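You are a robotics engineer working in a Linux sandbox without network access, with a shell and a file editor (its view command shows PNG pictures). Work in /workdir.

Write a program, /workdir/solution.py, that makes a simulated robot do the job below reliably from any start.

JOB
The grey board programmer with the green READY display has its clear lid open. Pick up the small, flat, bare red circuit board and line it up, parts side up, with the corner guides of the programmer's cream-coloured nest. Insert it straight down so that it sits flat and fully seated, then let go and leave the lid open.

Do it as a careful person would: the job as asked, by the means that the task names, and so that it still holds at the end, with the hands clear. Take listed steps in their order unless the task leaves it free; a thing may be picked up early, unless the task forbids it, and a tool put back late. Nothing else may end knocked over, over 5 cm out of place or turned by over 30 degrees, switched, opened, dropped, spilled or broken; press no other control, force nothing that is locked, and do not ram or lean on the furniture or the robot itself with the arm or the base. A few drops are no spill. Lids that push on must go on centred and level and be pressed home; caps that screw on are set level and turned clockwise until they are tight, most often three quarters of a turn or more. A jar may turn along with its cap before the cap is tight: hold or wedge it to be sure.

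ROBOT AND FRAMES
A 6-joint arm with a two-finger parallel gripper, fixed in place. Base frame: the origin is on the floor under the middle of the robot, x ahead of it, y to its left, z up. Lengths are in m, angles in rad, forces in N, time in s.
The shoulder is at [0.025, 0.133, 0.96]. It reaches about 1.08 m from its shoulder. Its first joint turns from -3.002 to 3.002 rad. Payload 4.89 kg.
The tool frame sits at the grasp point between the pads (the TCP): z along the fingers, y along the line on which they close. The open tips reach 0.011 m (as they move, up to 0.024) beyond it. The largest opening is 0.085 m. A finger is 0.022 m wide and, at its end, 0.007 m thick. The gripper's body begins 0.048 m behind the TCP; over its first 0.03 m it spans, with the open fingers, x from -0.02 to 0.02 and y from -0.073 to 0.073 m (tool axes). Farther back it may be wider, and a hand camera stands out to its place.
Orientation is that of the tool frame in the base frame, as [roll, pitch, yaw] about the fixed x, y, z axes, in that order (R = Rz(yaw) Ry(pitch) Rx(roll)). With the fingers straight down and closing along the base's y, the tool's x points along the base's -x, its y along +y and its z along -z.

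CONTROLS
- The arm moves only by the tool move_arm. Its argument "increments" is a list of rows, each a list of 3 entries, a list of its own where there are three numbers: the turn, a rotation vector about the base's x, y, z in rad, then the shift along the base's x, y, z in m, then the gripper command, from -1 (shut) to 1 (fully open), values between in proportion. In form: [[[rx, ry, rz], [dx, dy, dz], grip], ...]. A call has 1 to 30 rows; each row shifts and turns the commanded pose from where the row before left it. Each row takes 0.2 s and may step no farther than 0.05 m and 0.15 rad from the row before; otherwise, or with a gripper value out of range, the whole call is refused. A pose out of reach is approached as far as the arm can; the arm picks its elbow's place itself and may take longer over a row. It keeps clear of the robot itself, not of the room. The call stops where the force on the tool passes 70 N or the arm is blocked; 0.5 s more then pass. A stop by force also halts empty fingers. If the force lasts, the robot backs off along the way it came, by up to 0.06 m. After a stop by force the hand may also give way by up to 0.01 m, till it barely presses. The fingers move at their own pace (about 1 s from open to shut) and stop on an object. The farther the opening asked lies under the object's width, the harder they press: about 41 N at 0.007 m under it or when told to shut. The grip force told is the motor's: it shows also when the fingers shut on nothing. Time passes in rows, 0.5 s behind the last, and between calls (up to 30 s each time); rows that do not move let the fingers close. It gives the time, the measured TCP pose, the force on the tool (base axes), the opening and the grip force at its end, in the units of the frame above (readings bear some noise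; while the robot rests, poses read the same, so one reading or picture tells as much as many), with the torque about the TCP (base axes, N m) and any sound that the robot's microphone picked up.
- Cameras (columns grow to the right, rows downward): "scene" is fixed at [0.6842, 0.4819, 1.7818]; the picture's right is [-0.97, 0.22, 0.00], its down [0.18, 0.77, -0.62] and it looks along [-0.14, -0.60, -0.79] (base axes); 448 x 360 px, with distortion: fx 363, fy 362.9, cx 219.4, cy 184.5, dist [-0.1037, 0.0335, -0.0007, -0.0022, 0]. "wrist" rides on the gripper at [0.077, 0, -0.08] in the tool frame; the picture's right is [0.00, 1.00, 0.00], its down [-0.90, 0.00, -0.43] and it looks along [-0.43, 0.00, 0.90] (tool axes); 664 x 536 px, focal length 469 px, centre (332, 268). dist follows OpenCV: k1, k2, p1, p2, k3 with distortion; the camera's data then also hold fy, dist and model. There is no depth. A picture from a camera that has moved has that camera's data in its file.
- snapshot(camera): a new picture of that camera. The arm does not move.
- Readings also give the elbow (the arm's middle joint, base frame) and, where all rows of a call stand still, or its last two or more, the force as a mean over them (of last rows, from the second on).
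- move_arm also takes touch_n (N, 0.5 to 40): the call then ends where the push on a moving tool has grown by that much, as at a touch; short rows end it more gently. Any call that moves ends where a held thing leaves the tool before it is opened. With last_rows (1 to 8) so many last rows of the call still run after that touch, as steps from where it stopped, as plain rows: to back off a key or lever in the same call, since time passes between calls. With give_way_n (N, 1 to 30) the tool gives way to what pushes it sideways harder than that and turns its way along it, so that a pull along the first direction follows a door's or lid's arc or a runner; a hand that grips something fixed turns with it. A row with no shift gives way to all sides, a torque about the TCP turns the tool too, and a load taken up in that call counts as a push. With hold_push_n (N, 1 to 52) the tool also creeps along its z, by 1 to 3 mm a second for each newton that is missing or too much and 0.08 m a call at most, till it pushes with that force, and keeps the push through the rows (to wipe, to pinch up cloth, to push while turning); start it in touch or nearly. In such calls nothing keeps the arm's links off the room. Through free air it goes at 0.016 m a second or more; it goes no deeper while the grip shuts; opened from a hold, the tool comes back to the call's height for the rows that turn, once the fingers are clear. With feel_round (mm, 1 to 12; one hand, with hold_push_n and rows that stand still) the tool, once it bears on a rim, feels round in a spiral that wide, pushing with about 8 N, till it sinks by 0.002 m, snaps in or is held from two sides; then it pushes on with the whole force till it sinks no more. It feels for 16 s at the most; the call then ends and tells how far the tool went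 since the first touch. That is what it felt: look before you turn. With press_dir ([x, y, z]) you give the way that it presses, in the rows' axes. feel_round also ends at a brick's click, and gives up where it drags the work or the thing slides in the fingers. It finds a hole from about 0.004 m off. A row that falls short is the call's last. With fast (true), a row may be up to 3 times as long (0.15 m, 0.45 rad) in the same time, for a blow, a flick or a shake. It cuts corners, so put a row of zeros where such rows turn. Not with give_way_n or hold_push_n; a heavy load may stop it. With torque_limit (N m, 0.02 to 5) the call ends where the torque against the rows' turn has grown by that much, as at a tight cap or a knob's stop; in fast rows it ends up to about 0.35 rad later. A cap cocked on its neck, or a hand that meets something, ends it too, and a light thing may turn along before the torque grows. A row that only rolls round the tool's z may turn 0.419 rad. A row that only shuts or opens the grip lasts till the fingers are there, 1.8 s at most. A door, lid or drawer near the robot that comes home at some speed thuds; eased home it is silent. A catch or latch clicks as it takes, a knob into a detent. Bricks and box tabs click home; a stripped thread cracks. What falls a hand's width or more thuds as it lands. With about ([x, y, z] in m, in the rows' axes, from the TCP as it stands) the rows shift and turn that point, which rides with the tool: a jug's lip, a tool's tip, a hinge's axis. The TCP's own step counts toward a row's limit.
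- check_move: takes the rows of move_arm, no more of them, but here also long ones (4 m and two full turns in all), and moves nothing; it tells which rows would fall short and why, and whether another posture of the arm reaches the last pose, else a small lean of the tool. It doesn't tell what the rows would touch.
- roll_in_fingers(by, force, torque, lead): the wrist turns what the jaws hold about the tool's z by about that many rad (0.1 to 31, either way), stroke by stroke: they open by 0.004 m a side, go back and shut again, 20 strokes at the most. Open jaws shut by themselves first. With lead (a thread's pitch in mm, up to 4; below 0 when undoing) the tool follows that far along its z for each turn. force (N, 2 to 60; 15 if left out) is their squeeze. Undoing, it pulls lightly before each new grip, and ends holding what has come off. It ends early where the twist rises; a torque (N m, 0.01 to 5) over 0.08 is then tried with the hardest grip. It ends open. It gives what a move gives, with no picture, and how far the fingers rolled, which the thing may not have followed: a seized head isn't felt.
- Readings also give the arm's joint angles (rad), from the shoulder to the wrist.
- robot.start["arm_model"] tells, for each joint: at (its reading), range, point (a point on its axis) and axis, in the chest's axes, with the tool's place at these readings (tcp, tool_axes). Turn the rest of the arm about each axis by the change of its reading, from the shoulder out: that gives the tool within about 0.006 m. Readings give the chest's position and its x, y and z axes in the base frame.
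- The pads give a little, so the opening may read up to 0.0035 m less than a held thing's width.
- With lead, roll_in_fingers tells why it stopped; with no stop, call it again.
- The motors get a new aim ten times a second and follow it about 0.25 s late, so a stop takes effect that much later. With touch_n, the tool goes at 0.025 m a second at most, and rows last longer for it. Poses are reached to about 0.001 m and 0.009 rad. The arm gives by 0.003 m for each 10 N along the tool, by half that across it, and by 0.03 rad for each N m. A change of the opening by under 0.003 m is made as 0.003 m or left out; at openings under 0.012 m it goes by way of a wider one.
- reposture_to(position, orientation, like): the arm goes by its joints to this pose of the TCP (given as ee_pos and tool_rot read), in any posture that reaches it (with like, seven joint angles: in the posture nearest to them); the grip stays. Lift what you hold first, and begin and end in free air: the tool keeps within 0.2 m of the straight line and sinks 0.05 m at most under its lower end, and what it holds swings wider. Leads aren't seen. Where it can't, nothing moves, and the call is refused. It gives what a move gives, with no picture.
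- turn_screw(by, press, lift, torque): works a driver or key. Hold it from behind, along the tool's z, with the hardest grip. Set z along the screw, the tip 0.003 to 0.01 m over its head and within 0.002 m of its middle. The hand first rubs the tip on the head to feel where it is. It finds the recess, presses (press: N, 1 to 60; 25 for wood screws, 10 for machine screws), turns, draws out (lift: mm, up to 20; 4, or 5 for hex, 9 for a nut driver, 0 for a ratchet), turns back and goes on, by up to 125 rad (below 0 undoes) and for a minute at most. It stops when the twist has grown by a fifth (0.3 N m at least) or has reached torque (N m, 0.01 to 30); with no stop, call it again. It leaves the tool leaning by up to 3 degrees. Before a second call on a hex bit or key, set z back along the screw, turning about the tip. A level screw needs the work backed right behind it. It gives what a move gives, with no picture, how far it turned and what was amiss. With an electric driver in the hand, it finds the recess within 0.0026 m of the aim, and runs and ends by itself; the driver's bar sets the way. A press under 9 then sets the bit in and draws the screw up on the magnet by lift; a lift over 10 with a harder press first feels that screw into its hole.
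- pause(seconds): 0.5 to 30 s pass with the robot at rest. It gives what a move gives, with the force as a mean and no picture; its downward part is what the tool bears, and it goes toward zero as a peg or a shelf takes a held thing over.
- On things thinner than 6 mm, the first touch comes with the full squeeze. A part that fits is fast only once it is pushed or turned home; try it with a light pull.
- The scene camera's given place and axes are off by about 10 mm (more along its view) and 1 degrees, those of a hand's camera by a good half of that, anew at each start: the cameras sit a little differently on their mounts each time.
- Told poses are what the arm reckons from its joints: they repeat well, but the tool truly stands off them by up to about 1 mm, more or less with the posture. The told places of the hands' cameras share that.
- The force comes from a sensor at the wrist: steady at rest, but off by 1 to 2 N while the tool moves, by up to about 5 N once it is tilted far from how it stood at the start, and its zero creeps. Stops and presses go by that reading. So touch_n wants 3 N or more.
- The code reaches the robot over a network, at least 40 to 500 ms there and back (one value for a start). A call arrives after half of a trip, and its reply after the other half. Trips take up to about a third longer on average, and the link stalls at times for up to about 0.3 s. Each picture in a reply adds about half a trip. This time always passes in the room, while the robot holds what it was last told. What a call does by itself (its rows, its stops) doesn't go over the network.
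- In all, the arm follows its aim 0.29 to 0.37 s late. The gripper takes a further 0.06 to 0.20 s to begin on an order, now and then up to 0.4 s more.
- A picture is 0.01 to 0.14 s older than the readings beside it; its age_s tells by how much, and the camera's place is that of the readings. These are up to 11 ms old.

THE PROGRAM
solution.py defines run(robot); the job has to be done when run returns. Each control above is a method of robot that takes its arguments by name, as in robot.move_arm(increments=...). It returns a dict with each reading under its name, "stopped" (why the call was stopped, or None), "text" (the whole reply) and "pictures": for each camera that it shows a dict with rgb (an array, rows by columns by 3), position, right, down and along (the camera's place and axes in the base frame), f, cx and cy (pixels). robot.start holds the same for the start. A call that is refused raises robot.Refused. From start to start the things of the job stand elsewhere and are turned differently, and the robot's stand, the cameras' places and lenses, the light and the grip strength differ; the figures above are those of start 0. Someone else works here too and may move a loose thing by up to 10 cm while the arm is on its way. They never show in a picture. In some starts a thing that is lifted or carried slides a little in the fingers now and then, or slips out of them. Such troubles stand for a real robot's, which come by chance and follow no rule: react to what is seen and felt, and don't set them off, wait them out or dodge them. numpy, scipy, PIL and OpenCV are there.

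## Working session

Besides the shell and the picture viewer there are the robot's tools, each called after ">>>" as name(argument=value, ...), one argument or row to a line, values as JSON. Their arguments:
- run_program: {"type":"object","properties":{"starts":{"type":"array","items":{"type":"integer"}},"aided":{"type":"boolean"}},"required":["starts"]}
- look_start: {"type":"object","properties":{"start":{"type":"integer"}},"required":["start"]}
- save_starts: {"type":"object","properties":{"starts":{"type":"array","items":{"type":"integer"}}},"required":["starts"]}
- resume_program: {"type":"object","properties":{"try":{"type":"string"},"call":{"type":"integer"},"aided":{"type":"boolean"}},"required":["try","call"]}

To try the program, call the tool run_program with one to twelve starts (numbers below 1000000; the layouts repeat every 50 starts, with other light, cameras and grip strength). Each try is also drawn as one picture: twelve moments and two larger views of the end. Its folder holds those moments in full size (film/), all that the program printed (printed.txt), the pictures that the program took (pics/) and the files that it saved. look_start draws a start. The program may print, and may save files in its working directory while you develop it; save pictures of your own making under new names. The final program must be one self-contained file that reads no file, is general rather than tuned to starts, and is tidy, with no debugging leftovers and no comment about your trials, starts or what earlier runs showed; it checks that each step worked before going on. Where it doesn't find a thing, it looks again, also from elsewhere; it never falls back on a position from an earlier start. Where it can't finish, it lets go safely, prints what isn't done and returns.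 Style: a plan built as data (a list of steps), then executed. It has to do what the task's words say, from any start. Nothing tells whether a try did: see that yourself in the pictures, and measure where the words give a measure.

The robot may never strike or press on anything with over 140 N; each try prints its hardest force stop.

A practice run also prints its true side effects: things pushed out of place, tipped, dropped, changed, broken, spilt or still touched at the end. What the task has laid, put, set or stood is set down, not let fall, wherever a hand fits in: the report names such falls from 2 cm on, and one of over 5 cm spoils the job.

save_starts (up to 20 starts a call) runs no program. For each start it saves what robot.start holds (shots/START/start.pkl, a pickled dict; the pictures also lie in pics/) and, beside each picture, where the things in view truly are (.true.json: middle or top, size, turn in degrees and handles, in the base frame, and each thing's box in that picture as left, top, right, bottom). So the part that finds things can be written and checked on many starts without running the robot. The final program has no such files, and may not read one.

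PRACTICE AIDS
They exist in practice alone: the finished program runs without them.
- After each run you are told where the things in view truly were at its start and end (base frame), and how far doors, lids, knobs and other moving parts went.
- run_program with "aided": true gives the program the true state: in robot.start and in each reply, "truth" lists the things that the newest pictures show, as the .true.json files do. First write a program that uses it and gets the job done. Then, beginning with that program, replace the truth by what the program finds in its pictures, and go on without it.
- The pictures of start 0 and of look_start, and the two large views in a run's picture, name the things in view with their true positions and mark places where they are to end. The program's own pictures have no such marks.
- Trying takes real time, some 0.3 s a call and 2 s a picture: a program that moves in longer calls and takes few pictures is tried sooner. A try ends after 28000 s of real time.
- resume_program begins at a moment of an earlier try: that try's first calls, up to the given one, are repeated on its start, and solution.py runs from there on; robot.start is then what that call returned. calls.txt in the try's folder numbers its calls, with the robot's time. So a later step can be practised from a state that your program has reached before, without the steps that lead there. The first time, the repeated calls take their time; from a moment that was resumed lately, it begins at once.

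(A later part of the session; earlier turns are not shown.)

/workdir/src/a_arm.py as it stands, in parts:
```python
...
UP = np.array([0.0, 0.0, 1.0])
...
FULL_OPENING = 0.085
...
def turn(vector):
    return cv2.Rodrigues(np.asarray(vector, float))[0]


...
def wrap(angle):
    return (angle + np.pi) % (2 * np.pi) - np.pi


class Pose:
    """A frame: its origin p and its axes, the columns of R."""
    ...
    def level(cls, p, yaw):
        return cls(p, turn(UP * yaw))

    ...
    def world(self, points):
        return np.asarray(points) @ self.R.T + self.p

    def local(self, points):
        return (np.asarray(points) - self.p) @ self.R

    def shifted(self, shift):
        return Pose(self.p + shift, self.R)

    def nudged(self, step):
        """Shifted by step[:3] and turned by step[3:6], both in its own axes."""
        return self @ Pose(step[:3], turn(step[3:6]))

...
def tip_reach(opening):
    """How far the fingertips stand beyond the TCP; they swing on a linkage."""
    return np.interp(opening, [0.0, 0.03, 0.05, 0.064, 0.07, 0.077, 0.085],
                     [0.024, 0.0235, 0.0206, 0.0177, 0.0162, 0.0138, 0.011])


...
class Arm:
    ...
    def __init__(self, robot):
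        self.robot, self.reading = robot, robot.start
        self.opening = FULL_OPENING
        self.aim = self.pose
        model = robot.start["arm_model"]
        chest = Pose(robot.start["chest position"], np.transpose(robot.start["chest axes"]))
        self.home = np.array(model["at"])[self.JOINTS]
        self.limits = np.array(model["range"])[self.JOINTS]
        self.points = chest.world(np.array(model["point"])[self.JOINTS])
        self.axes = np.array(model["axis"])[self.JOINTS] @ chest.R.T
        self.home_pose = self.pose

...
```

View /tmp/a.png

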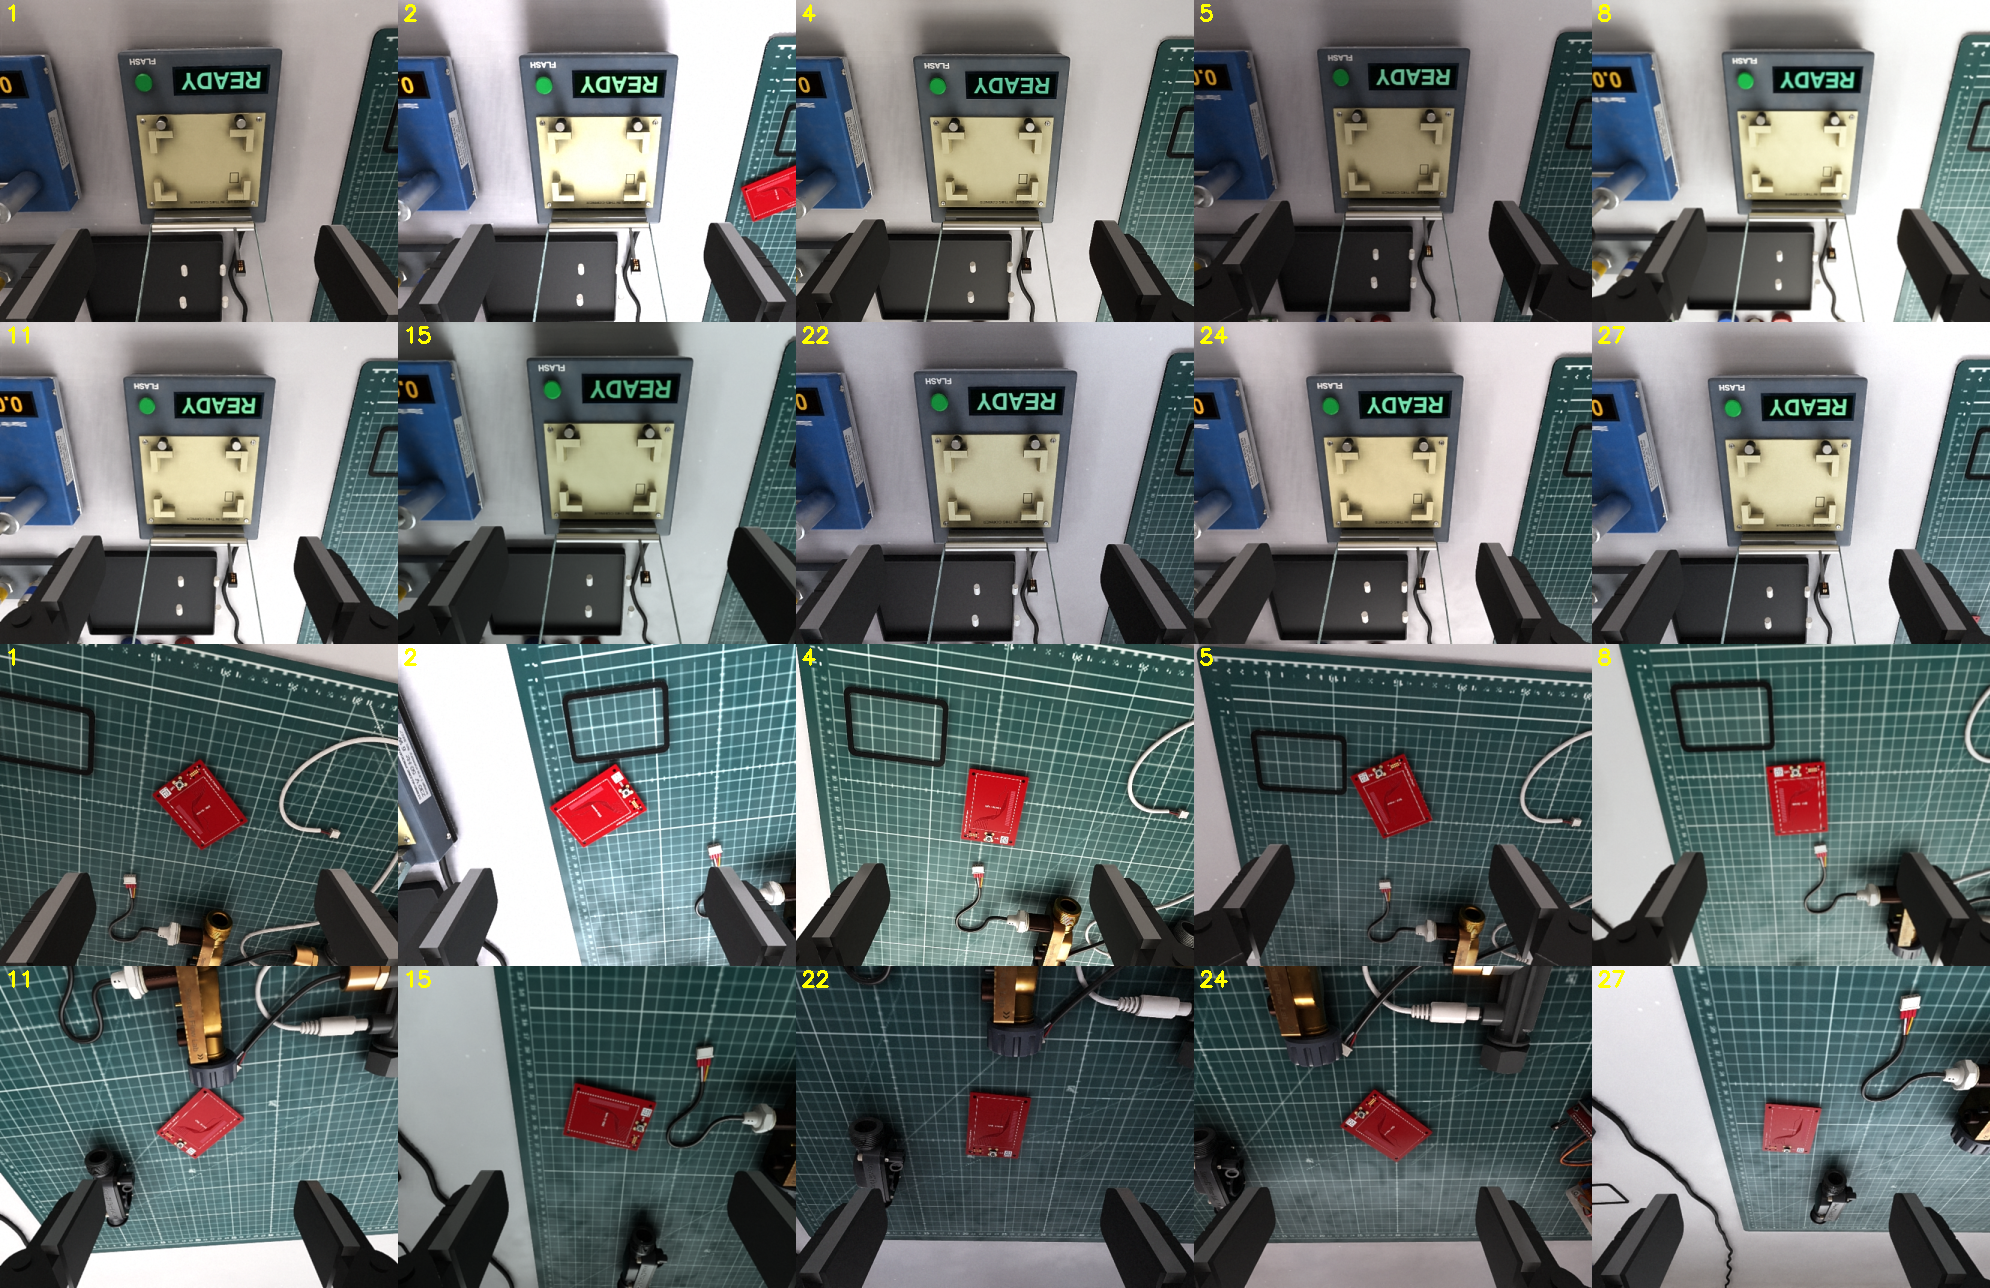

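```bash
cd /workdir; cat > src/b_vision.py <<'E'


# ---------------------------------------------------------------- what the things look like

Slab = namedtuple("Slab", "half_u half_v top bottom colour")

BENCH_GUESS = 0.9
BOARD = Slab(0.035, 0.0255, 0.0016, 0.0, (1.0, -1.0, 0.0))
PLATE = Slab(0.052, 0.045, 0.0, -0.001, (1.0, 1.0, -1.0))
NEST_HEIGHT = 0.042
GUIDE_HEIGHT = 0.008
LABEL = (-0.0295, -0.017)


class View:
    """A picture with its camera."""

    def __init__(self, picture, tool=None, opening=FULL_OPENING):
        self.rgb = picture["rgb"].astype(np.float32)
        axes = np.transpose([picture["right"], picture["down"], picture["along"]])
        self.told = Pose(picture["position"], Rotation.from_matrix(axes).as_matrix())
        self.camera = self.told
        self.focal = np.array([picture["f"], picture.get("fy", picture["f"])])
        self.centre = np.array([picture["cx"], picture["cy"]]) - 0.5
        self.dist = np.array(picture.get("dist", np.zeros(5)), float)
        self.tool, self.opening = tool, opening

    def mounted(self, mount_error):
        self.camera = self.told.nudged(mount_error)
        return self

    def pixels(self, points):
        q = self.camera.local(points)
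        depth = np.maximum(q[..., 2], 1e-3)
        x, y = q[..., 0] / depth, q[..., 1] / depth
        if self.dist.any():
            k1, k2, p1, p2, k3 = self.dist
            r2 = np.minimum(x * x + y * y, 1.0)
            gain = 1 + r2 * (k1 + r2 * (k2 + r2 * k3))
            x, y = (x * gain + 2 * p1 * x * y + p2 * (r2 + 2 * x * x),
                    y * gain + 2 * p2 * x * y + p1 * (r2 + 2 * y * y))
        return np.stack([x, y], -1) * self.focal + self.centre

    def rays(self, pixels):
        flat = ((np.reshape(pixels, (-1, 1, 2)) - self.centre) / self.focal).astype(float)
        flat = cv2.undistortPoints(flat, np.eye(3), self.dist)[:, 0]
        return np.c_[flat, np.ones(len(flat))]

    def on_level(self, pixels, z):
        """Where the pixels' rays meet the height z."""
        rays = self.rays(pixels) @ self.camera.R.T
        return self.camera.p + rays * ((z - self.camera.p[2]) / np.minimum(rays[:, 2:], -0.05))

    def open_sight(self, *outlines):
        """A mask of the pixels that neither the fingers nor the given outlines hide."""
        mask = np.ones(self.rgb.shape[:2], np.uint8)
        outlines = list(outlines)
        if self.tool is not None:
            inner, tip = self.opening / 2 - 0.002, tip_reach(self.opening)
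            for side in (-1, 1):
                for half, outer, z0, z1 in ((0.013, 0.012, tip + 0.002, tip - 0.04),
                                            (0.018, 0.03, tip - 0.03, tip - 0.06)):
                    outlines.append(self.tool.world([[x, side * y, z] for x in (-half, half)
                                                     for y in (inner, inner + outer)
                                                     for z in (z0, z1)]))
        for outline in outlines:
            corners = np.clip(self.pixels(outline), -3000, 3000).astype(np.int32)
            cv2.fillConvexPoly(mask, cv2.convexHull(corners), 0)
        return mask

    def flattened(self, frame, us, vs):
        """The picture on a grid in the frame's u-v plane, and where that grid is seen."""
        u, v = np.meshgrid(us, vs)
        at = self.pixels(frame.world(np.stack([u, v, 0 * u], -1))).astype(np.float32)
        spacing = np.linalg.norm(at[len(vs) // 2, len(us) // 2] - at[len(vs) // 2, len(us) // 2 - 1])
        rgb = self.rgb if spacing < 1.5 else cv2.GaussianBlur(self.rgb, (0, 0), min(spacing, 12) / 2.5)
        image = cv2.remap(rgb, at, None, cv2.INTER_LINEAR, borderMode=cv2.BORDER_REPLICATE)
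        return image, cv2.remap(self.open_sight(), at, None, cv2.INTER_NEAREST) > 0


def rim(slab, margin=0.0, z=None):
    u, v = slab.half_u + margin, slab.half_v + margin
    z = slab.top if z is None else z
    return np.array([[u, v, z], [-u, v, z], [-u, -v, z], [u, -v, z]])


def redness(rgb):
    """Near 1 for the board's red, near 0 for grey, brass and cream, below 0 for the mat."""
    r, g, b = np.moveaxis(rgb, -1, 0)
    return (r - g - np.maximum(g - b, 0) - 0.5 * np.maximum(b - g, 0)) / (r + 20)


def programmer_features(rgb):
    r, g, b = np.moveaxis(rgb + 15, -1, 0)
    return np.dstack([np.log(r + g + b), 3 * np.log((r + g) / (2 * b)),
                      1.5 * np.log(2 * g / (r + b))]).astype(np.float32)


def programmer_template(cell):
    """The programmer from above, 0.14 m by 0.15 m: bench, case, plate, display and button."""
    u, v = np.meshgrid(np.arange(-69.5, 70), np.arange(-99.5, 50))
    image = np.full(u.shape + (3,), 170, np.float32)
    for (u0, u1, v0, v1), colour in (((-60, 60, -90, 66), (62, 66, 76)),
                                     ((-52, 52, -45, 45), (195, 182, 135)),
                                     ((-52, 21, -81, -60), (14, 20, 22)),
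                                     ((-46, 14, -76, -64), (55, 115, 85)),
                                     ((37, 49, -76, -64), (25, 125, 50))):
        image[(u > u0) & (u < u1) & (v > v0) & (v < v1)] = colour
    scale = 0.001 / cell
    return programmer_features(cv2.resize(image, None, fx=scale, fy=scale, interpolation=cv2.INTER_AREA))


def match_programmer(view, centre, radius, yaws, cell):
    """The nest's pose at which the programmer fits the picture best, and how well it does."""
    template = programmer_template(cell)
    grid = np.arange(-radius - 0.1, radius + 0.1, cell)
    best = (-1.0, None)
    for yaw in yaws:
        frame = Pose.level(centre, yaw)
        image, seen = view.flattened(frame, grid, grid)
        scores = cv2.matchTemplate(programmer_features(image), template, cv2.TM_CCOEFF_NORMED)
        share = cv2.matchTemplate(seen.astype(np.float32), np.ones(template.shape[:2], np.float32),
                                  cv2.TM_CCORR) / template[..., 0].size
        _, score, _, (column, row) = cv2.minMaxLoc(np.where(share > 0.7, scores, -1))
        if score > best[0]:
            place = [grid[column] - cell / 2 + 0.07, grid[row] - cell / 2 + 0.1, 0]
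            best = (score, Pose.level(frame.world(place), yaw))
    return best


def spot_nest(view, z):
    """A rough pose of the nest, or None if the picture doesn't show it."""
    centre = view.on_level(view.centre, z)[0]
    radius = min(0.9, 0.9 * np.linalg.norm(centre - view.camera.p))
    score, nest = match_programmer(view, centre, radius, np.radians(np.arange(0, 360, 12)), 0.005)
    if nest is not None:
        yaws = nest.yaw + np.radians(np.arange(-9, 10, 1.5))
        score, nest = match_programmer(view, nest.p, 0.02, yaws, 0.002)
    return nest if score > 0.55 else None


def red_patches(view, z):
    """Board-like red patches, the likeliest first, as (middle at height z, outline in pixels)."""
    red = (redness(cv2.GaussianBlur(view.rgb, (0, 0), 0.8)) > 0.24).astype(np.uint8)
    if view.tool is not None:
        red = cv2.morphologyEx(red, cv2.MORPH_OPEN, np.ones((3, 3), np.uint8))
        red = cv2.morphologyEx(red, cv2.MORPH_CLOSE, np.ones((7, 7), np.uint8))
    patches = []
    for contour in cv2.findContours(red, cv2.RETR_EXTERNAL, cv2.CHAIN_APPROX_SIMPLE)[0]:
        if cv2.contourArea(contour) < 15:
            continue
        outline = cv2.convexHull(contour)[:, 0]
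        flat = view.on_level(outline, z)[:, :2].astype(np.float32)
        middle, size, _ = cv2.minAreaRect(flat)
        solidity = cv2.contourArea(contour) / cv2.contourArea(outline)
        if 0.025 < max(size) < 0.16 and min(size) > 0.012:
            misfit = (abs(np.log(max(size) / 0.07)) + abs(np.log(min(size) / 0.051))
                      + 2 - solidity - cv2.contourArea(flat) / (size[0] * size[1]))
            patches.append((misfit, np.r_[middle, z], outline))
    return [patch[1:] for patch in sorted(patches, key=lambda patch: patch[0])]


Edges = namedtuple("Edges", "points pixels normals sides sought")


def trace_edges(view, pose, slab, reach, sight):
    """Look for the slab's outline in the picture, up to reach pixels from where it should be."""
    eye, corners = pose.local(view.camera.p), rim(slab)
    along = np.linspace(0.06, 0.94, 24)[:, None]
    points, outer, tangents = [], [], []
    for a, b in zip(corners, np.roll(corners, -1, 0)):
        out = (a + b) * [0.5, 0.5, 0]
        line = a + along * (b - a)
        if (eye - a) @ out > 0:
            line[:, 2] = slab.bottom
        points.append(line)
        outer.append(line + 0.02 * out)
        tangents.append(line + 0.02 * (b - a))
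    points = np.vstack(points)
    at = view.pixels(pose.world(points))
    tangent = view.pixels(pose.world(np.vstack(tangents))) - at
    tangent /= np.linalg.norm(tangent, axis=1, keepdims=True) + 1e-9
    normal = tangent[:, ::-1] * [1, -1]
    normal *= np.sign(np.sum(normal * (view.pixels(pose.world(np.vstack(outer))) - at), 1))[:, None]

    offsets = np.arange(-reach - 2, reach + 2.01, 0.25)
    grid = (at[:, None, None] + normal[:, None, None] * offsets[:, None, None]
            + tangent[:, None, None] * np.arange(-2, 3)[:, None])
    profiles = map_coordinates(view.rgb @ np.float32(slab.colour), [grid[..., 1], grid[..., 0]],
                               order=1, mode="nearest").mean(2)
    fall = -gaussian_filter1d(profiles, 3, axis=1, order=1)[:, 7:-7] * 4
    peak = 1 + np.argmax(fall[:, 1:-1], 1)
    before, top, after = (fall[np.arange(len(at)), peak + k] for k in (-1, 0, 1))
    shift = offsets[7 + peak] + 0.25 * (after - before) / np.maximum(2 * (2 * top - before - after), 1e-6)
    sought = map_coordinates(sight, [at[:, 1], at[:, 0]], order=0) > 0
    found = sought & (top > 5) & (top >= before) & (top >= after)
    return Edges(points[found], (at + normal * shift[:, None])[found], normal[found],
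                 np.repeat(np.arange(4), len(along))[found], int(sought.sum()))


def edge_errors(view, pose, edges):
    return np.sum((edges.pixels - view.pixels(pose.world(edges.points))) * edges.normals, 1)


def fit_slab(view, guess, slab, doubt, reaches, sight):
    """Fit the slab's pose to its outline. doubt says how far each of the pose's six numbers
    may stray. Returns the pose, the share of the outline that fits and the count per side."""
    step, doubt = np.zeros(6), np.asarray(doubt)
    for reach in reaches:
        edges = trace_edges(view, guess.nudged(step * doubt), slab, reach, sight)
        step = least_squares(
            lambda x: np.r_[edge_errors(view, guess.nudged(x * doubt), edges), 0.5 * x], step,
            loss="cauchy", f_scale=max(0.5, reach / 6), max_nfev=25).x
    pose = guess.nudged(step * doubt)
    good = np.abs(edge_errors(view, pose, edges)) < 1.0
    return pose, good.sum() / max(edges.sought, 1), np.bincount(edges.sides[good], minlength=4)


def calibrate(views, nests):
    """From several views of the nest: its pose and how the hand camera is off its told mount."""
    traced = [trace_edges(view, nest, PLATE, 2, view.open_sight()) for view, nest in zip(views, nests)]
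    doubt = np.array([0.004] * 3 + [0.01] * 3)

    def nest_at(x):
        return Pose.level(nests[0].p + 0.01 * x[6:9], nests[0].yaw + 0.01 * x[9])

    def errors(x):
        fits = [edge_errors(view.mounted(x[:6] * doubt), nest_at(x), edges) - x[10]
                for view, edges in zip(views, traced)]
        return np.concatenate(fits + [x[:6], 4 * x[10:]])

    x = least_squares(errors, np.zeros(11), loss="soft_l1").x
    x = least_squares(errors, x, loss="cauchy", f_scale=0.7).x
    return nest_at(x), x[:6] * doubt, np.median(np.abs(errors(x)))


Board = namedtuple("Board", "pose parts_up whole")


def board_guesses(view, outline, z):
    """Poses to start a fit from: lying level, or in the perspective of its four corners."""
    flat = view.on_level(outline, z)[:, :2].astype(np.float32)
    middle, size, angle = cv2.minAreaRect(flat)
    yaw = np.radians(angle) + (np.pi / 2 if size[1] > size[0] else 0)
    middle = np.r_[middle, z]
    scale = np.sqrt(0.0705 * 0.0515 / (size[0] * size[1]))
    yield Pose.level(view.camera.p + scale * (middle - view.camera.p) - UP * BOARD.top / 2, yaw)
    yield Pose.level(middle, yaw)
    hull = outline.astype(np.float32)
    for tolerance in np.linspace(0.01, 0.08, 8) * cv2.arcLength(hull, True):
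        corners = cv2.approxPolyDP(hull, tolerance, True)[:, 0]
        if len(corners) == 4:
            break
    else:
        return
    if cv2.contourArea(corners, True) > 0:
        corners = corners[::-1]
    for first in range(2):
        seen = np.ascontiguousarray(view.rays(np.roll(corners, first, 0))[:, :2])
        _, turns, shifts, _ = cv2.solvePnPGeneric(rim(BOARD, z=0.0), seen, np.eye(3), None,
                                                  flags=cv2.SOLVEPNP_IPPE)
        for vector, shift in list(zip(turns, shifts))[:1]:
            if np.isfinite(vector).all():
                yield view.camera @ Pose(shift.ravel(), turn(vector))


def fit_board(view, guesses):
    """The board that fits the picture best, turned so that its label lies where it should."""
    sight, best = view.open_sight(), None
    for guess in guesses:
        pose, share, counts = fit_slab(view, guess, BOARD, [0.01] * 3 + [0.15] * 3, (12, 6, 3, 2), sight)
        if np.sort(counts)[1] >= 5 and (best is None or counts.sum() > best[2].sum() + 3):
            best = pose, share, counts
            if counts.sum() > 80:
                break
    if best is None or best[1] < 0.5:
        return None
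    pose, _, counts = best
    face = pose @ Pose(UP * BOARD.top)
    image, seen = view.flattened(face, np.linspace(-0.033, 0.033, 67), np.linspace(-0.023, 0.023, 47))
    red = redness(image)
    if not seen.any() or np.median(red[seen]) < 0.15:
        return None
    u, v = np.meshgrid(np.linspace(-0.033, 0.033, 67), np.linspace(-0.023, 0.023, 47))
    parts = (np.abs(u - LABEL[0]) < 0.003) & ((np.abs(v - LABEL[1]) < 0.003) | (np.abs(v) < 0.003))
    bare = (np.abs(u - LABEL[0] - 0.011) < 0.003) & (v < 0.004) & (v > -0.012)
    marks = []
    for half_turn in (1, -1):
        at_parts, at_bare = (red[zone[::half_turn, ::half_turn] & seen] for zone in (parts, bare))
        known = len(at_parts) > 10 and len(at_bare) > 10
        marks.append(1 - np.median(at_parts) / max(np.median(at_bare), 0.05) if known else 0.0)
    if marks[1] > marks[0]:
        pose = pose @ Pose.level(np.zeros(3), np.pi)
    return Board(pose, max(marks) > 0.5, counts.min() >= 8)


def find_board(view, z):
    for _, outline in red_patches(view, z)[:3]:
        board = fit_board(view, board_guesses(view, outline, z))
        if board is not None:
            return board
    return None
E
cat > build.sh <<'E'
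#!/bin/bash
cd /workdir; cat src/a_arm.py src/b_vision.py > lib.py; [ -f src/c_job.py ] && cat src/a_arm.py src/b_vision.py src/c_job.py > solution.py; true
E
chmod +x build.sh; ./build.sh
cat > t_scene.py <<'E'
import pickle,json,time,numpy as np
from lib import *
for s in range(30):
    d=pickle.load(open(f'shots/{s}/start.pkl','rb'))
    th={x['name']:x for x in json.load(open(f'shots/{s}/pics/000_scene.true.json'))['things']}
    v=View(d['pictures']['scene']); t=time.time()
    n=spot_nest(v,.942); 
    sc=match_programmer(v,n.p,.02,[n.yaw],.002)[0] if n else 0
    P=red_patches(v,.903); b=np.array(th['circuit board']['centre'])
    print(s,n and (np.round((n.p-th["programmer's nest"]['top'])*1e3),round(np.degrees(wrap(n.yaw-np.radians(th["programmer's nest"]['yaw']))),1)),round(sc,2),[round(np.linalg.norm(p[0]-b)*1e3) for p in P],round(time.time()-t,1))
E
python3 t_scene.py
```

```text
0 (array([ 7., -6., -0.]), np.float64(-0.0)) 0.8 [12, 304, 507] 1.9
1 (array([-2., 16.,  0.]), np.float64(-1.5)) 0.79 [40, 594, 444, 481, 597] 1.7
2 (array([19., -5.,  0.]), np.float64(0.0)) 0.77 [17] 1.7
3 (array([ 7., 17.,  0.]), np.float64(-0.0)) 0.75 [33, 602, 471, 588, 606] 1.6
4 (array([ 3., -7.,  0.]), np.float64(-1.5)) 0.83 [11, 593] 1.6
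5 (array([21., 11.,  0.]), np.float64(0.0)) 0.82 [15, 448, 587] 1.5
6 (array([-23.,  -8.,   0.]), np.float64(0.0)) 0.85 [23, 564, 410] 1.5
7 (array([17., -8.,  0.]), np.float64(-0.0)) 0.61 [23, 612, 398] 1.6
8 (array([-29., -11.,   0.]), np.float64(-1.5)) 0.77 [26, 394, 609] 1.4
9 (array([ 7., 15.,  0.]), np.float64(-0.0)) 0.8 [10, 532] 1.6
10 (array([ 2., -3.,  0.]), np.float64(-0.0)) 0.78 [5] 1.4
11 (array([ -2., -38.,   0.]), np.float64(0.0)) 0.77 [33, 809, 455] 1.5
12 (array([-11.,  -5.,   0.]), np.float64(1.5)) 0.8 [21, 329, 579] 1.3
13 (array([11., 17.,  0.]), np.float64(0.0)) 0.78 [15, 478, 651] 1.9
14 (array([24.,  4.,  0.]), np.float64(1.5)) 0.8 [19, 519, 269] 1.6
15 (array([11.,  8.,  0.]), np.float64(-0.0)) 0.79 [8, 299, 565] 1.5
16 (array([20., 10.,  0.]), np.float64(1.5)) 0.76 [33, 463] 1.5
17 (array([24.,  8.,  0.]), np.float64(-0.0)) 0.78 [20, 621, 480] 1.8
18 (array([ 4., 18.,  0.]), np.float64(0.0)) 0.81 [6, 654] 1.8
19 (array([-10.,  20.,   0.]), np.float64(0.0)) 0.8 [16, 273, 550, 1314] 1.9
20 (array([-7.,  6.,  0.]), np.float64(0.0)) 0.79 [14, 519] 1.9
21 (array([4., 4., 0.]), np.float64(0.0)) 0.74 [7, 594, 394] 1.9
22 (array([ 2., -9.,  0.]), np.float64(-1.5)) 0.61 [13, 355, 417, 456] 2.1
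23 (array([ -8., -28.,   0.]), np.float64(-1.5)) 0.79 [19, 624] 2.2
24 (array([-12.,  17.,   0.]), np.float64(-1.5)) 0.77 [17, 845, 473] 2.2
25 (array([  3., -15.,   0.]), np.float64(0.0)) 0.81 [18, 287, 331, 587] 1.9
26 (array([ 4., -3.,  0.]), np.float64(-0.0)) 0.77 [5] 2.0
27 (array([18., -0.,  0.]), np.float64(-1.5)) 0.82 [15, 414, 477] 2.1
28 (array([-1., -5.,  0.]), np.float64(0.0)) 0.76 [11, 601] 1.7
29 (array([-28.,  -1.,   0.]), np.float64(0.0)) 0.79 [26, 551, 440] 1.5
```

```bash
cd /workdir; cat > t_cal.py <<'E'
import pickle,json,time,glob,sys,numpy as np
from lib import *
np.set_printoptions(suppress=True,linewidth=200,precision=2)
def load(run):
    D=pickle.load(open(run+'/data.pkl','rb')); fs=sorted(glob.glob(run+'/pics/*wrist.png'))[1:]
    out={}
    for d,f in zip(D['views'],fs):
        p=dict(d['meta']); p['rgb']=cv2.imread(f)[:,:,::-1]; r=d['reading']
        out[d['tag']]=(View(p,Pose(r['ee_pos'],Rotation.from_euler('xyz',r['tool_rot']).as_matrix()),r['width']),d['truth'])
    return out
def nestfit(v,guess):
    sc,g=match_programmer(v,guess.p,.05,guess.yaw+np.radians([-4,-2,0,2,4]),.002)
    return (sc,)+fit_slab(v,g,PLATE,[.01]*3+[.02,.02,.05],(16,8,4,2),v.open_sight())
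if __name__=='__main__':
  for s in [1,2,4,5,8,11,15,22,24,27]:
    V=load(f'runs/010_start{s}'); T=V['n0'][1]["programmer's nest"]; tn=Pose.level(T['top'],np.radians(T['yaw']))
    t=time.time()
    F={k:nestfit(V[k][0],tn.shifted([.02,-.02,0])) for k in V if k[0]=='n'}
    print(s,[(round(f[0],2),round(float(f[2]),2)) for f in F.values()],round(time.time()-t,1))
    for ks in (['n0','n1','n2'],['n0','n1','n2','n3'],['n0','n1','n2','n3','n4']):
        for k in V: V[k][0].mounted(np.zeros(6))
        n,m,e=calibrate([V[k][0] for k in ks],[F[k][1] for k in ks])
        print('  ',len(ks),(n.p-tn.p)*1e3,round(np.degrees(wrap(n.yaw-tn.yaw)),2),'mount',m[:3]*1e3,np.degrees(m[3:]),round(e,2))
    for k in ('b0','b1'):
        v,T=V[k]; v.mounted(m); t=time.time(); b=find_board(v,n.p[2]-.038); T=T['circuit board']
        print('  ',k,b and ((b.pose.p-[*T['centre'][:2],.903])*1e3,round(np.degrees(wrap(b.pose.yaw-np.radians(T['yaw']))),1),round(np.degrees(b.pose.tilt),1),b[1:]),round(time.time()-t,2))
E
python3 t_cal.py | sed 's/np.float64//g;s/array//g;s/np.True_/T/g'
```

```text
1 [(0.84, 1.0), (0.82, 1.0), (0.83, 1.0), (0.78, 0.86), (0.8, 1.0)] 0.4
   3 [1.32 0.24 6.3 ] 1.05 mount [-2.06  1.73  0.84] [ 0.09 -0.2   0.01] 0.13
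   4 [ 1.29  0.17 -3.08] -0.58 mount [ 1.06 -2.34  7.62] [ 0.08 -0.93  1.46] 0.11
   5 [ 1.28  0.18 -2.43] -0.26 mount [ 0.33 -1.29  8.86] [ 0.27 -0.76  1.18] 0.12
   b0 (([0.65, 0.19, 0.04]), (-0.6), (0.9), (T, T)) 0.05
   b1 (([-0.33,  0.25, -0.25]), (-0.3), (0.2), (T, T)) 0.05
2 [(0.74, 1.0), (0.69, 1.0), (0.75, 1.0), (0.59, 0.68), (0.7, 0.98)] 0.5
   3 [1.21 0.39 0.77] 0.13 mount [-1.4  -0.71 -0.71] [0.27 0.18 0.1 ] 0.18
   4 [ 1.21  0.42 -1.94] 0.37 mount [-2.27 -3.28  1.5 ] [-0.04  0.37 -0.1 ] 0.18
   5 [ 1.2   0.41 -1.56] 0.19 mount [-2.06 -0.87  1.02] [0.45 0.32 0.09] 0.19
   b0 (([ 0.96,  0.47, -0.22]), (0.4), (0.4), (T, T)) 0.04
   b1 (([ 0.6 ,  0.69, -0.05]), (0.4), (0.1), (T, T)) 0.04
4 [(0.82, 1.0), (0.8, 1.0), (0.84, 1.0), (0.7, 0.89), (0.81, 1.0)] 0.5
   3 [ 1.45  0.2  -6.01] -0.12 mount [ 2.03 -2.94  0.82] [ 0.3  -0.08 -0.01] 0.19
   4 [ 1.49  0.22 -1.01] 0.52 mount [ 0.92 -1.97 -4.09] [ 0.04  0.16 -0.58] 0.25
   5 [ 1.46  0.23 -0.79] 0.22 mount [ 1.9  -0.13 -3.56] [ 0.43 -0.06 -0.35] 0.2
   b0 (([0.8 , 0.27, 2.24]), (0.3), (1.3), (T, T)) 0.05
   b1 (([0.18, 0.05, 1.22]), (0.2), (0.1), (T, T)) 0.05
5 [(0.84, 1.0), (0.82, 1.0), (0.84, 1.0), (0.73, 0.82), (0.76, 1.0)] 0.5
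   3 [  1.04   0.9  -11.67] 0.29 mount [0.67 1.96 0.54] [ 0.37 -0.1  -0.15] 0.11
   4 [ 1.03  0.9  -1.84] 0.07 mount [ 1.    4.91 -8.18] [ 0.1  -0.17  0.04] 0.11
   5 [ 1.01  0.9  -1.61] -0.12 mount [ 2.36  6.8  -6.63] [ 0.5  -0.47  0.15] 0.12
   b0 (([-0.57,  0.68,  1.8 ]), (-0.1), (1.2), (T, T)) 0.05
   b1 (([-0.76,  0.55,  1.05]), (0.2), (0.4), (T, T)) 0.04
8 [(0.73, 1.0), (0.71, 1.0), (0.77, 1.0), (0.61, 0.88), (0.7, 0.98)] 0.5
   3 [ 1.21 -0.3  -2.88] -0.12 mount [-4.74  1.1  -6.71] [-0.2  -0.21  0.13] 0.12
   4 [ 1.16 -0.31 -1.63] 0.35 mount [ -5.95  -0.36 -10.07] [-0.64  0.03 -0.25] 0.13
   5 [ 1.13 -0.31 -1.35] 0.01 mount [-4.74  1.97 -8.72] [-0.15 -0.23 -0.02] 0.16
   b0 (([-0.36, -0.4 ,  2.07]), (-0.3), (1.2), (T, T)) 0.04
   b1 (([ 0.13, -0.04,  0.95]), (-0.2), (0.3), (T, T)) 0.05
11 [(0.79, 1.0), (0.78, 1.0), (0.82, 1.0), (0.74, 0.96), (0.73, 1.0)] 0.5
   3 [  0.53  -1.06 -11.38] -0.41 mount [-0.24 -5.01 -0.58] [0.14 0.07 0.03] 0.11
   4 [ 0.53 -1.07 -1.28] -0.45 mount [  0.01  -1.25 -10.29] [0.01 0.01 0.06] 0.11
   5 [ 0.53 -1.04 -0.88] -0.48 mount [ -0.23   0.78 -10.26] [0.41 0.06 0.1 ] 0.12
   b0 (([ 0.35, -0.84,  0.69]), (-0.6), (0.5), (T, T)) 0.05
   b1 (([-0.03, -0.3 ,  1.65]), (-0.7), (0.5), (T, T)) 0.05
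15 [(0.77, 0.99), (0.77, 1.0), (0.78, 0.99), (0.66, 0.86), (0.66, 0.99)] 0.5
   3 [1.13 0.92 7.7 ] -0.09 mount [-6.93  8.91  0.4 ] [-0.5  -0.58 -0.05] 0.11
   4 [ 1.15  0.92 -0.94] -0.73 mount [-5.53  4.26  5.57] [-0.73 -0.94  0.49] 0.16
   5 [ 1.13  0.91 -0.07] -0.46 mount [-5.95  5.76  6.69] [-0.46 -0.82  0.24] 0.15
   b0 (([0.29, 0.71, 2.23]), (-0.4), (0.1), (T, T)) 0.05
   b1 (([0.5 , 0.57, 2.11]), (-0.1), (0.4), (T, T)) 0.05
22 [(0.81, 1.0), (0.79, 1.0), (0.82, 1.0), (0.72, 0.82), (0.79, 0.96)] 0.5
   3 [0.44 0.39 2.8 ] 0.19 mount [0.14 0.18 1.03] [-0.24 -0.03 -0.01] 0.26
   4 [ 0.56  0.31 -2.86] -1.04 mount [ 2.44 -3.6   1.08] [-0.59 -0.55  1.09] 0.21
   5 [ 0.47  0.37 -0.99] -0.48 mount [2.31 0.11 4.82] [ 0.11 -0.52  0.49] 0.26
   b0 (([-0.4 , -0.13,  1.91]), (-0.5), (1.3), (T, T)) 0.04
   b1 (([-0.13, -0.75,  0.69]), (-0.6), (0.3), (T, T)) 0.04
24 [(0.85, 0.99), (0.85, 1.0), (0.86, 1.0), (0.79, 0.85), (0.84, 0.98)] 0.5
   3 [ 0.24  0.48 -3.6 ] 0.24 mount [ 8.7  -2.29 -0.77] [ 0.23 -0.39 -0.14] 0.09
   4 [ 0.28  0.46 -2.11] -0.46 mount [10.23 -2.39 -3.71] [ 0.04 -0.72  0.46] 0.13
   5 [ 0.25  0.47 -1.01] 0.06 mount [ 8.88 -0.6  -3.25] [ 0.35 -0.44  0.01] 0.12
   b0 (([ 0.01, -0.1 ,  0.46]), (0.1), (0.3), (T, T)) 0.05
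   b1 (([-0.99,  0.25,  1.38]), (-0.3), (1.9), (T, T)) 0.05
27 [(0.82, 1.0), (0.81, 1.0), (0.83, 1.0), (0.72, 0.85), (0.82, 1.0)] 0.5
   3 [ 1.43 -0.32  0.5 ] 0.16 mount [ 1.43 -2.04 -0.41] [ 0.42  0.18 -0.03] 0.1
   4 [ 1.44 -0.33 -0.77] -0.31 mount [ 2.56 -3.52  0.08] [ 0.2  -0.07  0.39] 0.12
   5 [ 1.43 -0.32 -0.13] -0.3 mount [ 2.58 -2.14  0.16] [ 0.45 -0.08  0.38] 0.1
   b0 (([-0.2 , -0.49,  3.75]), (0.2), (1.0), (T, T)) 0.05
   b1 (([ 0.6 , -1.3 ,  1.75]), (-0.1), (0.3), (T, T)) 0.04
```

```bash
cd /workdir; cat > t_model.py <<'E'
from t_cal import *
import lib
S=[1,2,4,5,8,11,15,22,24,27]; data=[]
for s in S:
    V=load(f'runs/010_start{s}'); T=V['n0'][1]["programmer's nest"]; tn=Pose.level(T['top'],np.radians(T['yaw']))
    ks=[k for k in V if k[0]=='n']; F={k:nestfit(V[k][0],tn) for k in ks}
    tr=[trace_edges(V[k][0],F[k][1],PLATE,2,V[k][0].open_sight()) for k in ks]
    data.append((tn,[V[k][0] for k in ks],tr,ks))
doubt=np.array([.004]*3+[.01]*3)
def errs(x,full=False):
    g=x[:5]; out=[]; det={}
    for i,(tn,vs,tr,ks) in enumerate(data):
        y=x[5+11*i:16+11*i]; n=Pose.level(tn.p+y[6:9]*1e-3,tn.yaw+y[9]*.01)
        for v,e,k in zip(vs,tr,ks):
            P=e.points.copy(); P[:,0]*=1+g[0]/52; P[:,1]*=1+g[1]/45; P[:,1]+=g[3]*1e-3; P[:,2]*=g[2]
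            r=edge_errors(v.mounted(y[:6]*doubt),n,e._replace(points=P))-y[10]; out.append(r)
            for sd in range(4): det.setdefault((k,sd),[]).append(np.median(r[e.sides==sd]) if (e.sides==sd).any() else 0)
        out+=[y[:6],y[10:]*2,y[6:9]*1,y[9:10]*10]
    return det if full else np.concatenate(out)
x=np.zeros(5+11*len(S)); x[2]=1
x=least_squares(errs,x,loss='soft_l1',f_scale=.5,max_nfev=15).x
print('du,dv,thick,voff',x[:4])
for i,s in enumerate(S): y=x[5+11*i:16+11*i]; print(s,y[:3]*4,np.degrees(y[3:6]*.01),y[6:9],y[9]*.57,y[10])
for k,v in errs(x,True).items(): print(k,np.array(v))
E
python3 t_model.py
```

```text
du,dv,thick,voff [ 0.31  0.33 -0.06  1.11]
1 [ 0.31 -1.59  9.12] [ 0.28 -0.74  0.75] [ 0.18  0.16 -3.51] 0.1968208423676587 -0.13035396200972982
2 [-2.06 -0.76  0.53] [0.47 0.32 0.07] [ 0.1   0.41 -1.74] 0.20101042184387002 -0.3077223769485307
4 [ 1.91 -0.05 -3.88] [ 0.47 -0.06 -0.15] [ 0.37  0.22 -1.23] 0.011479566469264835 -0.42270314042867785
5 [ 2.36  6.89 -7.22] [ 0.53 -0.47  0.04] [-0.09  0.89 -1.9 ] -0.00831721485890146 0.1290362981052233
8 [-4.8   2.07 -9.42] [-0.13 -0.22 -0.01] [ 0.01 -0.32 -1.57] 0.001532046236223968 -0.004147737637456829
11 [ -0.25   0.96 -10.96] [ 0.43  0.07 -0.34] [-0.27 -0.28 -0.99] -0.028266657145757757 -0.13968360722293574
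15 [-5.99  5.52  6.81] [-0.45 -0.79 -0.16] [ 0.01  0.91 -1.11] -0.03213453151766385 -0.02559307051767722
22 [ 2.18 -0.06  4.72] [ 0.12 -0.48  0.07] [-0.64  0.33 -1.72] -0.02474908313553165 -0.45413957652697856
24 [ 8.94 -0.49 -3.53] [ 0.4  -0.45  0.08] [-0.84  0.44 -1.58] 0.0025628686180376157 -0.19788058236491413
27 [ 2.55 -2.34  0.27] [ 0.48 -0.06  0.11] [ 0.33 -0.34 -1.11] -0.02217571385975183 -0.17049953414609204
('n0', 0) [ 0.34  0.04  0.24  0.05  0.1  -0.08 -0.12 -0.14 -0.06  0.09]
('n0', 1) [-0.1   0.28 -0.4  -0.33 -0.14  0.02  0.11 -0.53  0.09 -0.12]
('n0', 2) [-0.43 -0.1  -0.45  0.2  -0.05  0.13 -0.   -0.1   0.04  0.33]
('n0', 3) [-0.3  -0.25  0.36  0.1   0.01 -0.05 -0.12  0.38 -0.13  0.08]
('n1', 0) [-0.04  0.07 -0.2   0.1  -0.02  0.04  0.15  0.31  0.17 -0.01]
('n1', 1) [-0.02  0.08  0.09  0.03 -0.16 -0.16  0.38  0.5   0.23  0.14]
('n1', 2) [ 0.29 -0.17  0.08  0.05 -0.07 -0.19  0.01  0.37 -0.12 -0.05]
('n1', 3) [-0.19  0.46  0.01 -0.16  0.   -0.22  0.02 -0.41  0.02 -0.24]
('n2', 0) [-0.08 -0.04 -0.03 -0.06  0.02  0.16 -0.15  0.08 -0.07  0.04]
('n2', 1) [ 0.17 -0.09  0.24  0.09  0.17  0.12  0.13  0.33 -0.05  0.18]
('n2', 2) [-0.    0.04  0.13 -0.24  0.14 -0.14 -0.39 -0.39 -0.21 -0.32]
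('n2', 3) [-0.21  0.41  0.   -0.05  0.3   0.21  0.13 -0.12  0.07 -0.01]
('n3', 0) [ 0.29 -0.88 -0.04  0.12 -0.01 -0.06 -0.19 -0.52 -0.38 -0.15]
('n3', 1) [-0.7   0.54  0.13  0.21  0.21  0.11 -0.59 -0.49 -0.38 -0.2 ]
('n3', 2) [ 0.32 -0.37 -0.24 -0.07 -0.25 -0.07  0.1  -0.06  0.12 -0.04]
('n3', 3) [ 0.41 -0.01 -0.34 -0.16 -0.37  0.16  0.12 -0.13  0.05  0.16]
('n4', 0) [ 0.19 -0.25  0.08  0.1  -0.01 -0.01 -0.09  0.1   0.07  0.18]
('n4', 1) [ 0.06 -0.01 -0.07 -0.18 -0.11 -0.12  0.17  0.03  0.14 -0.02]
('n4', 2) [-0.04 -0.12  0.05  0.    0.   -0.08 -0.2   0.13 -0.24 -0.01]
('n4', 3) [-0.04  0.05  0.    0.06  0.08  0.    0.09  0.08  0.   -0.02]
```

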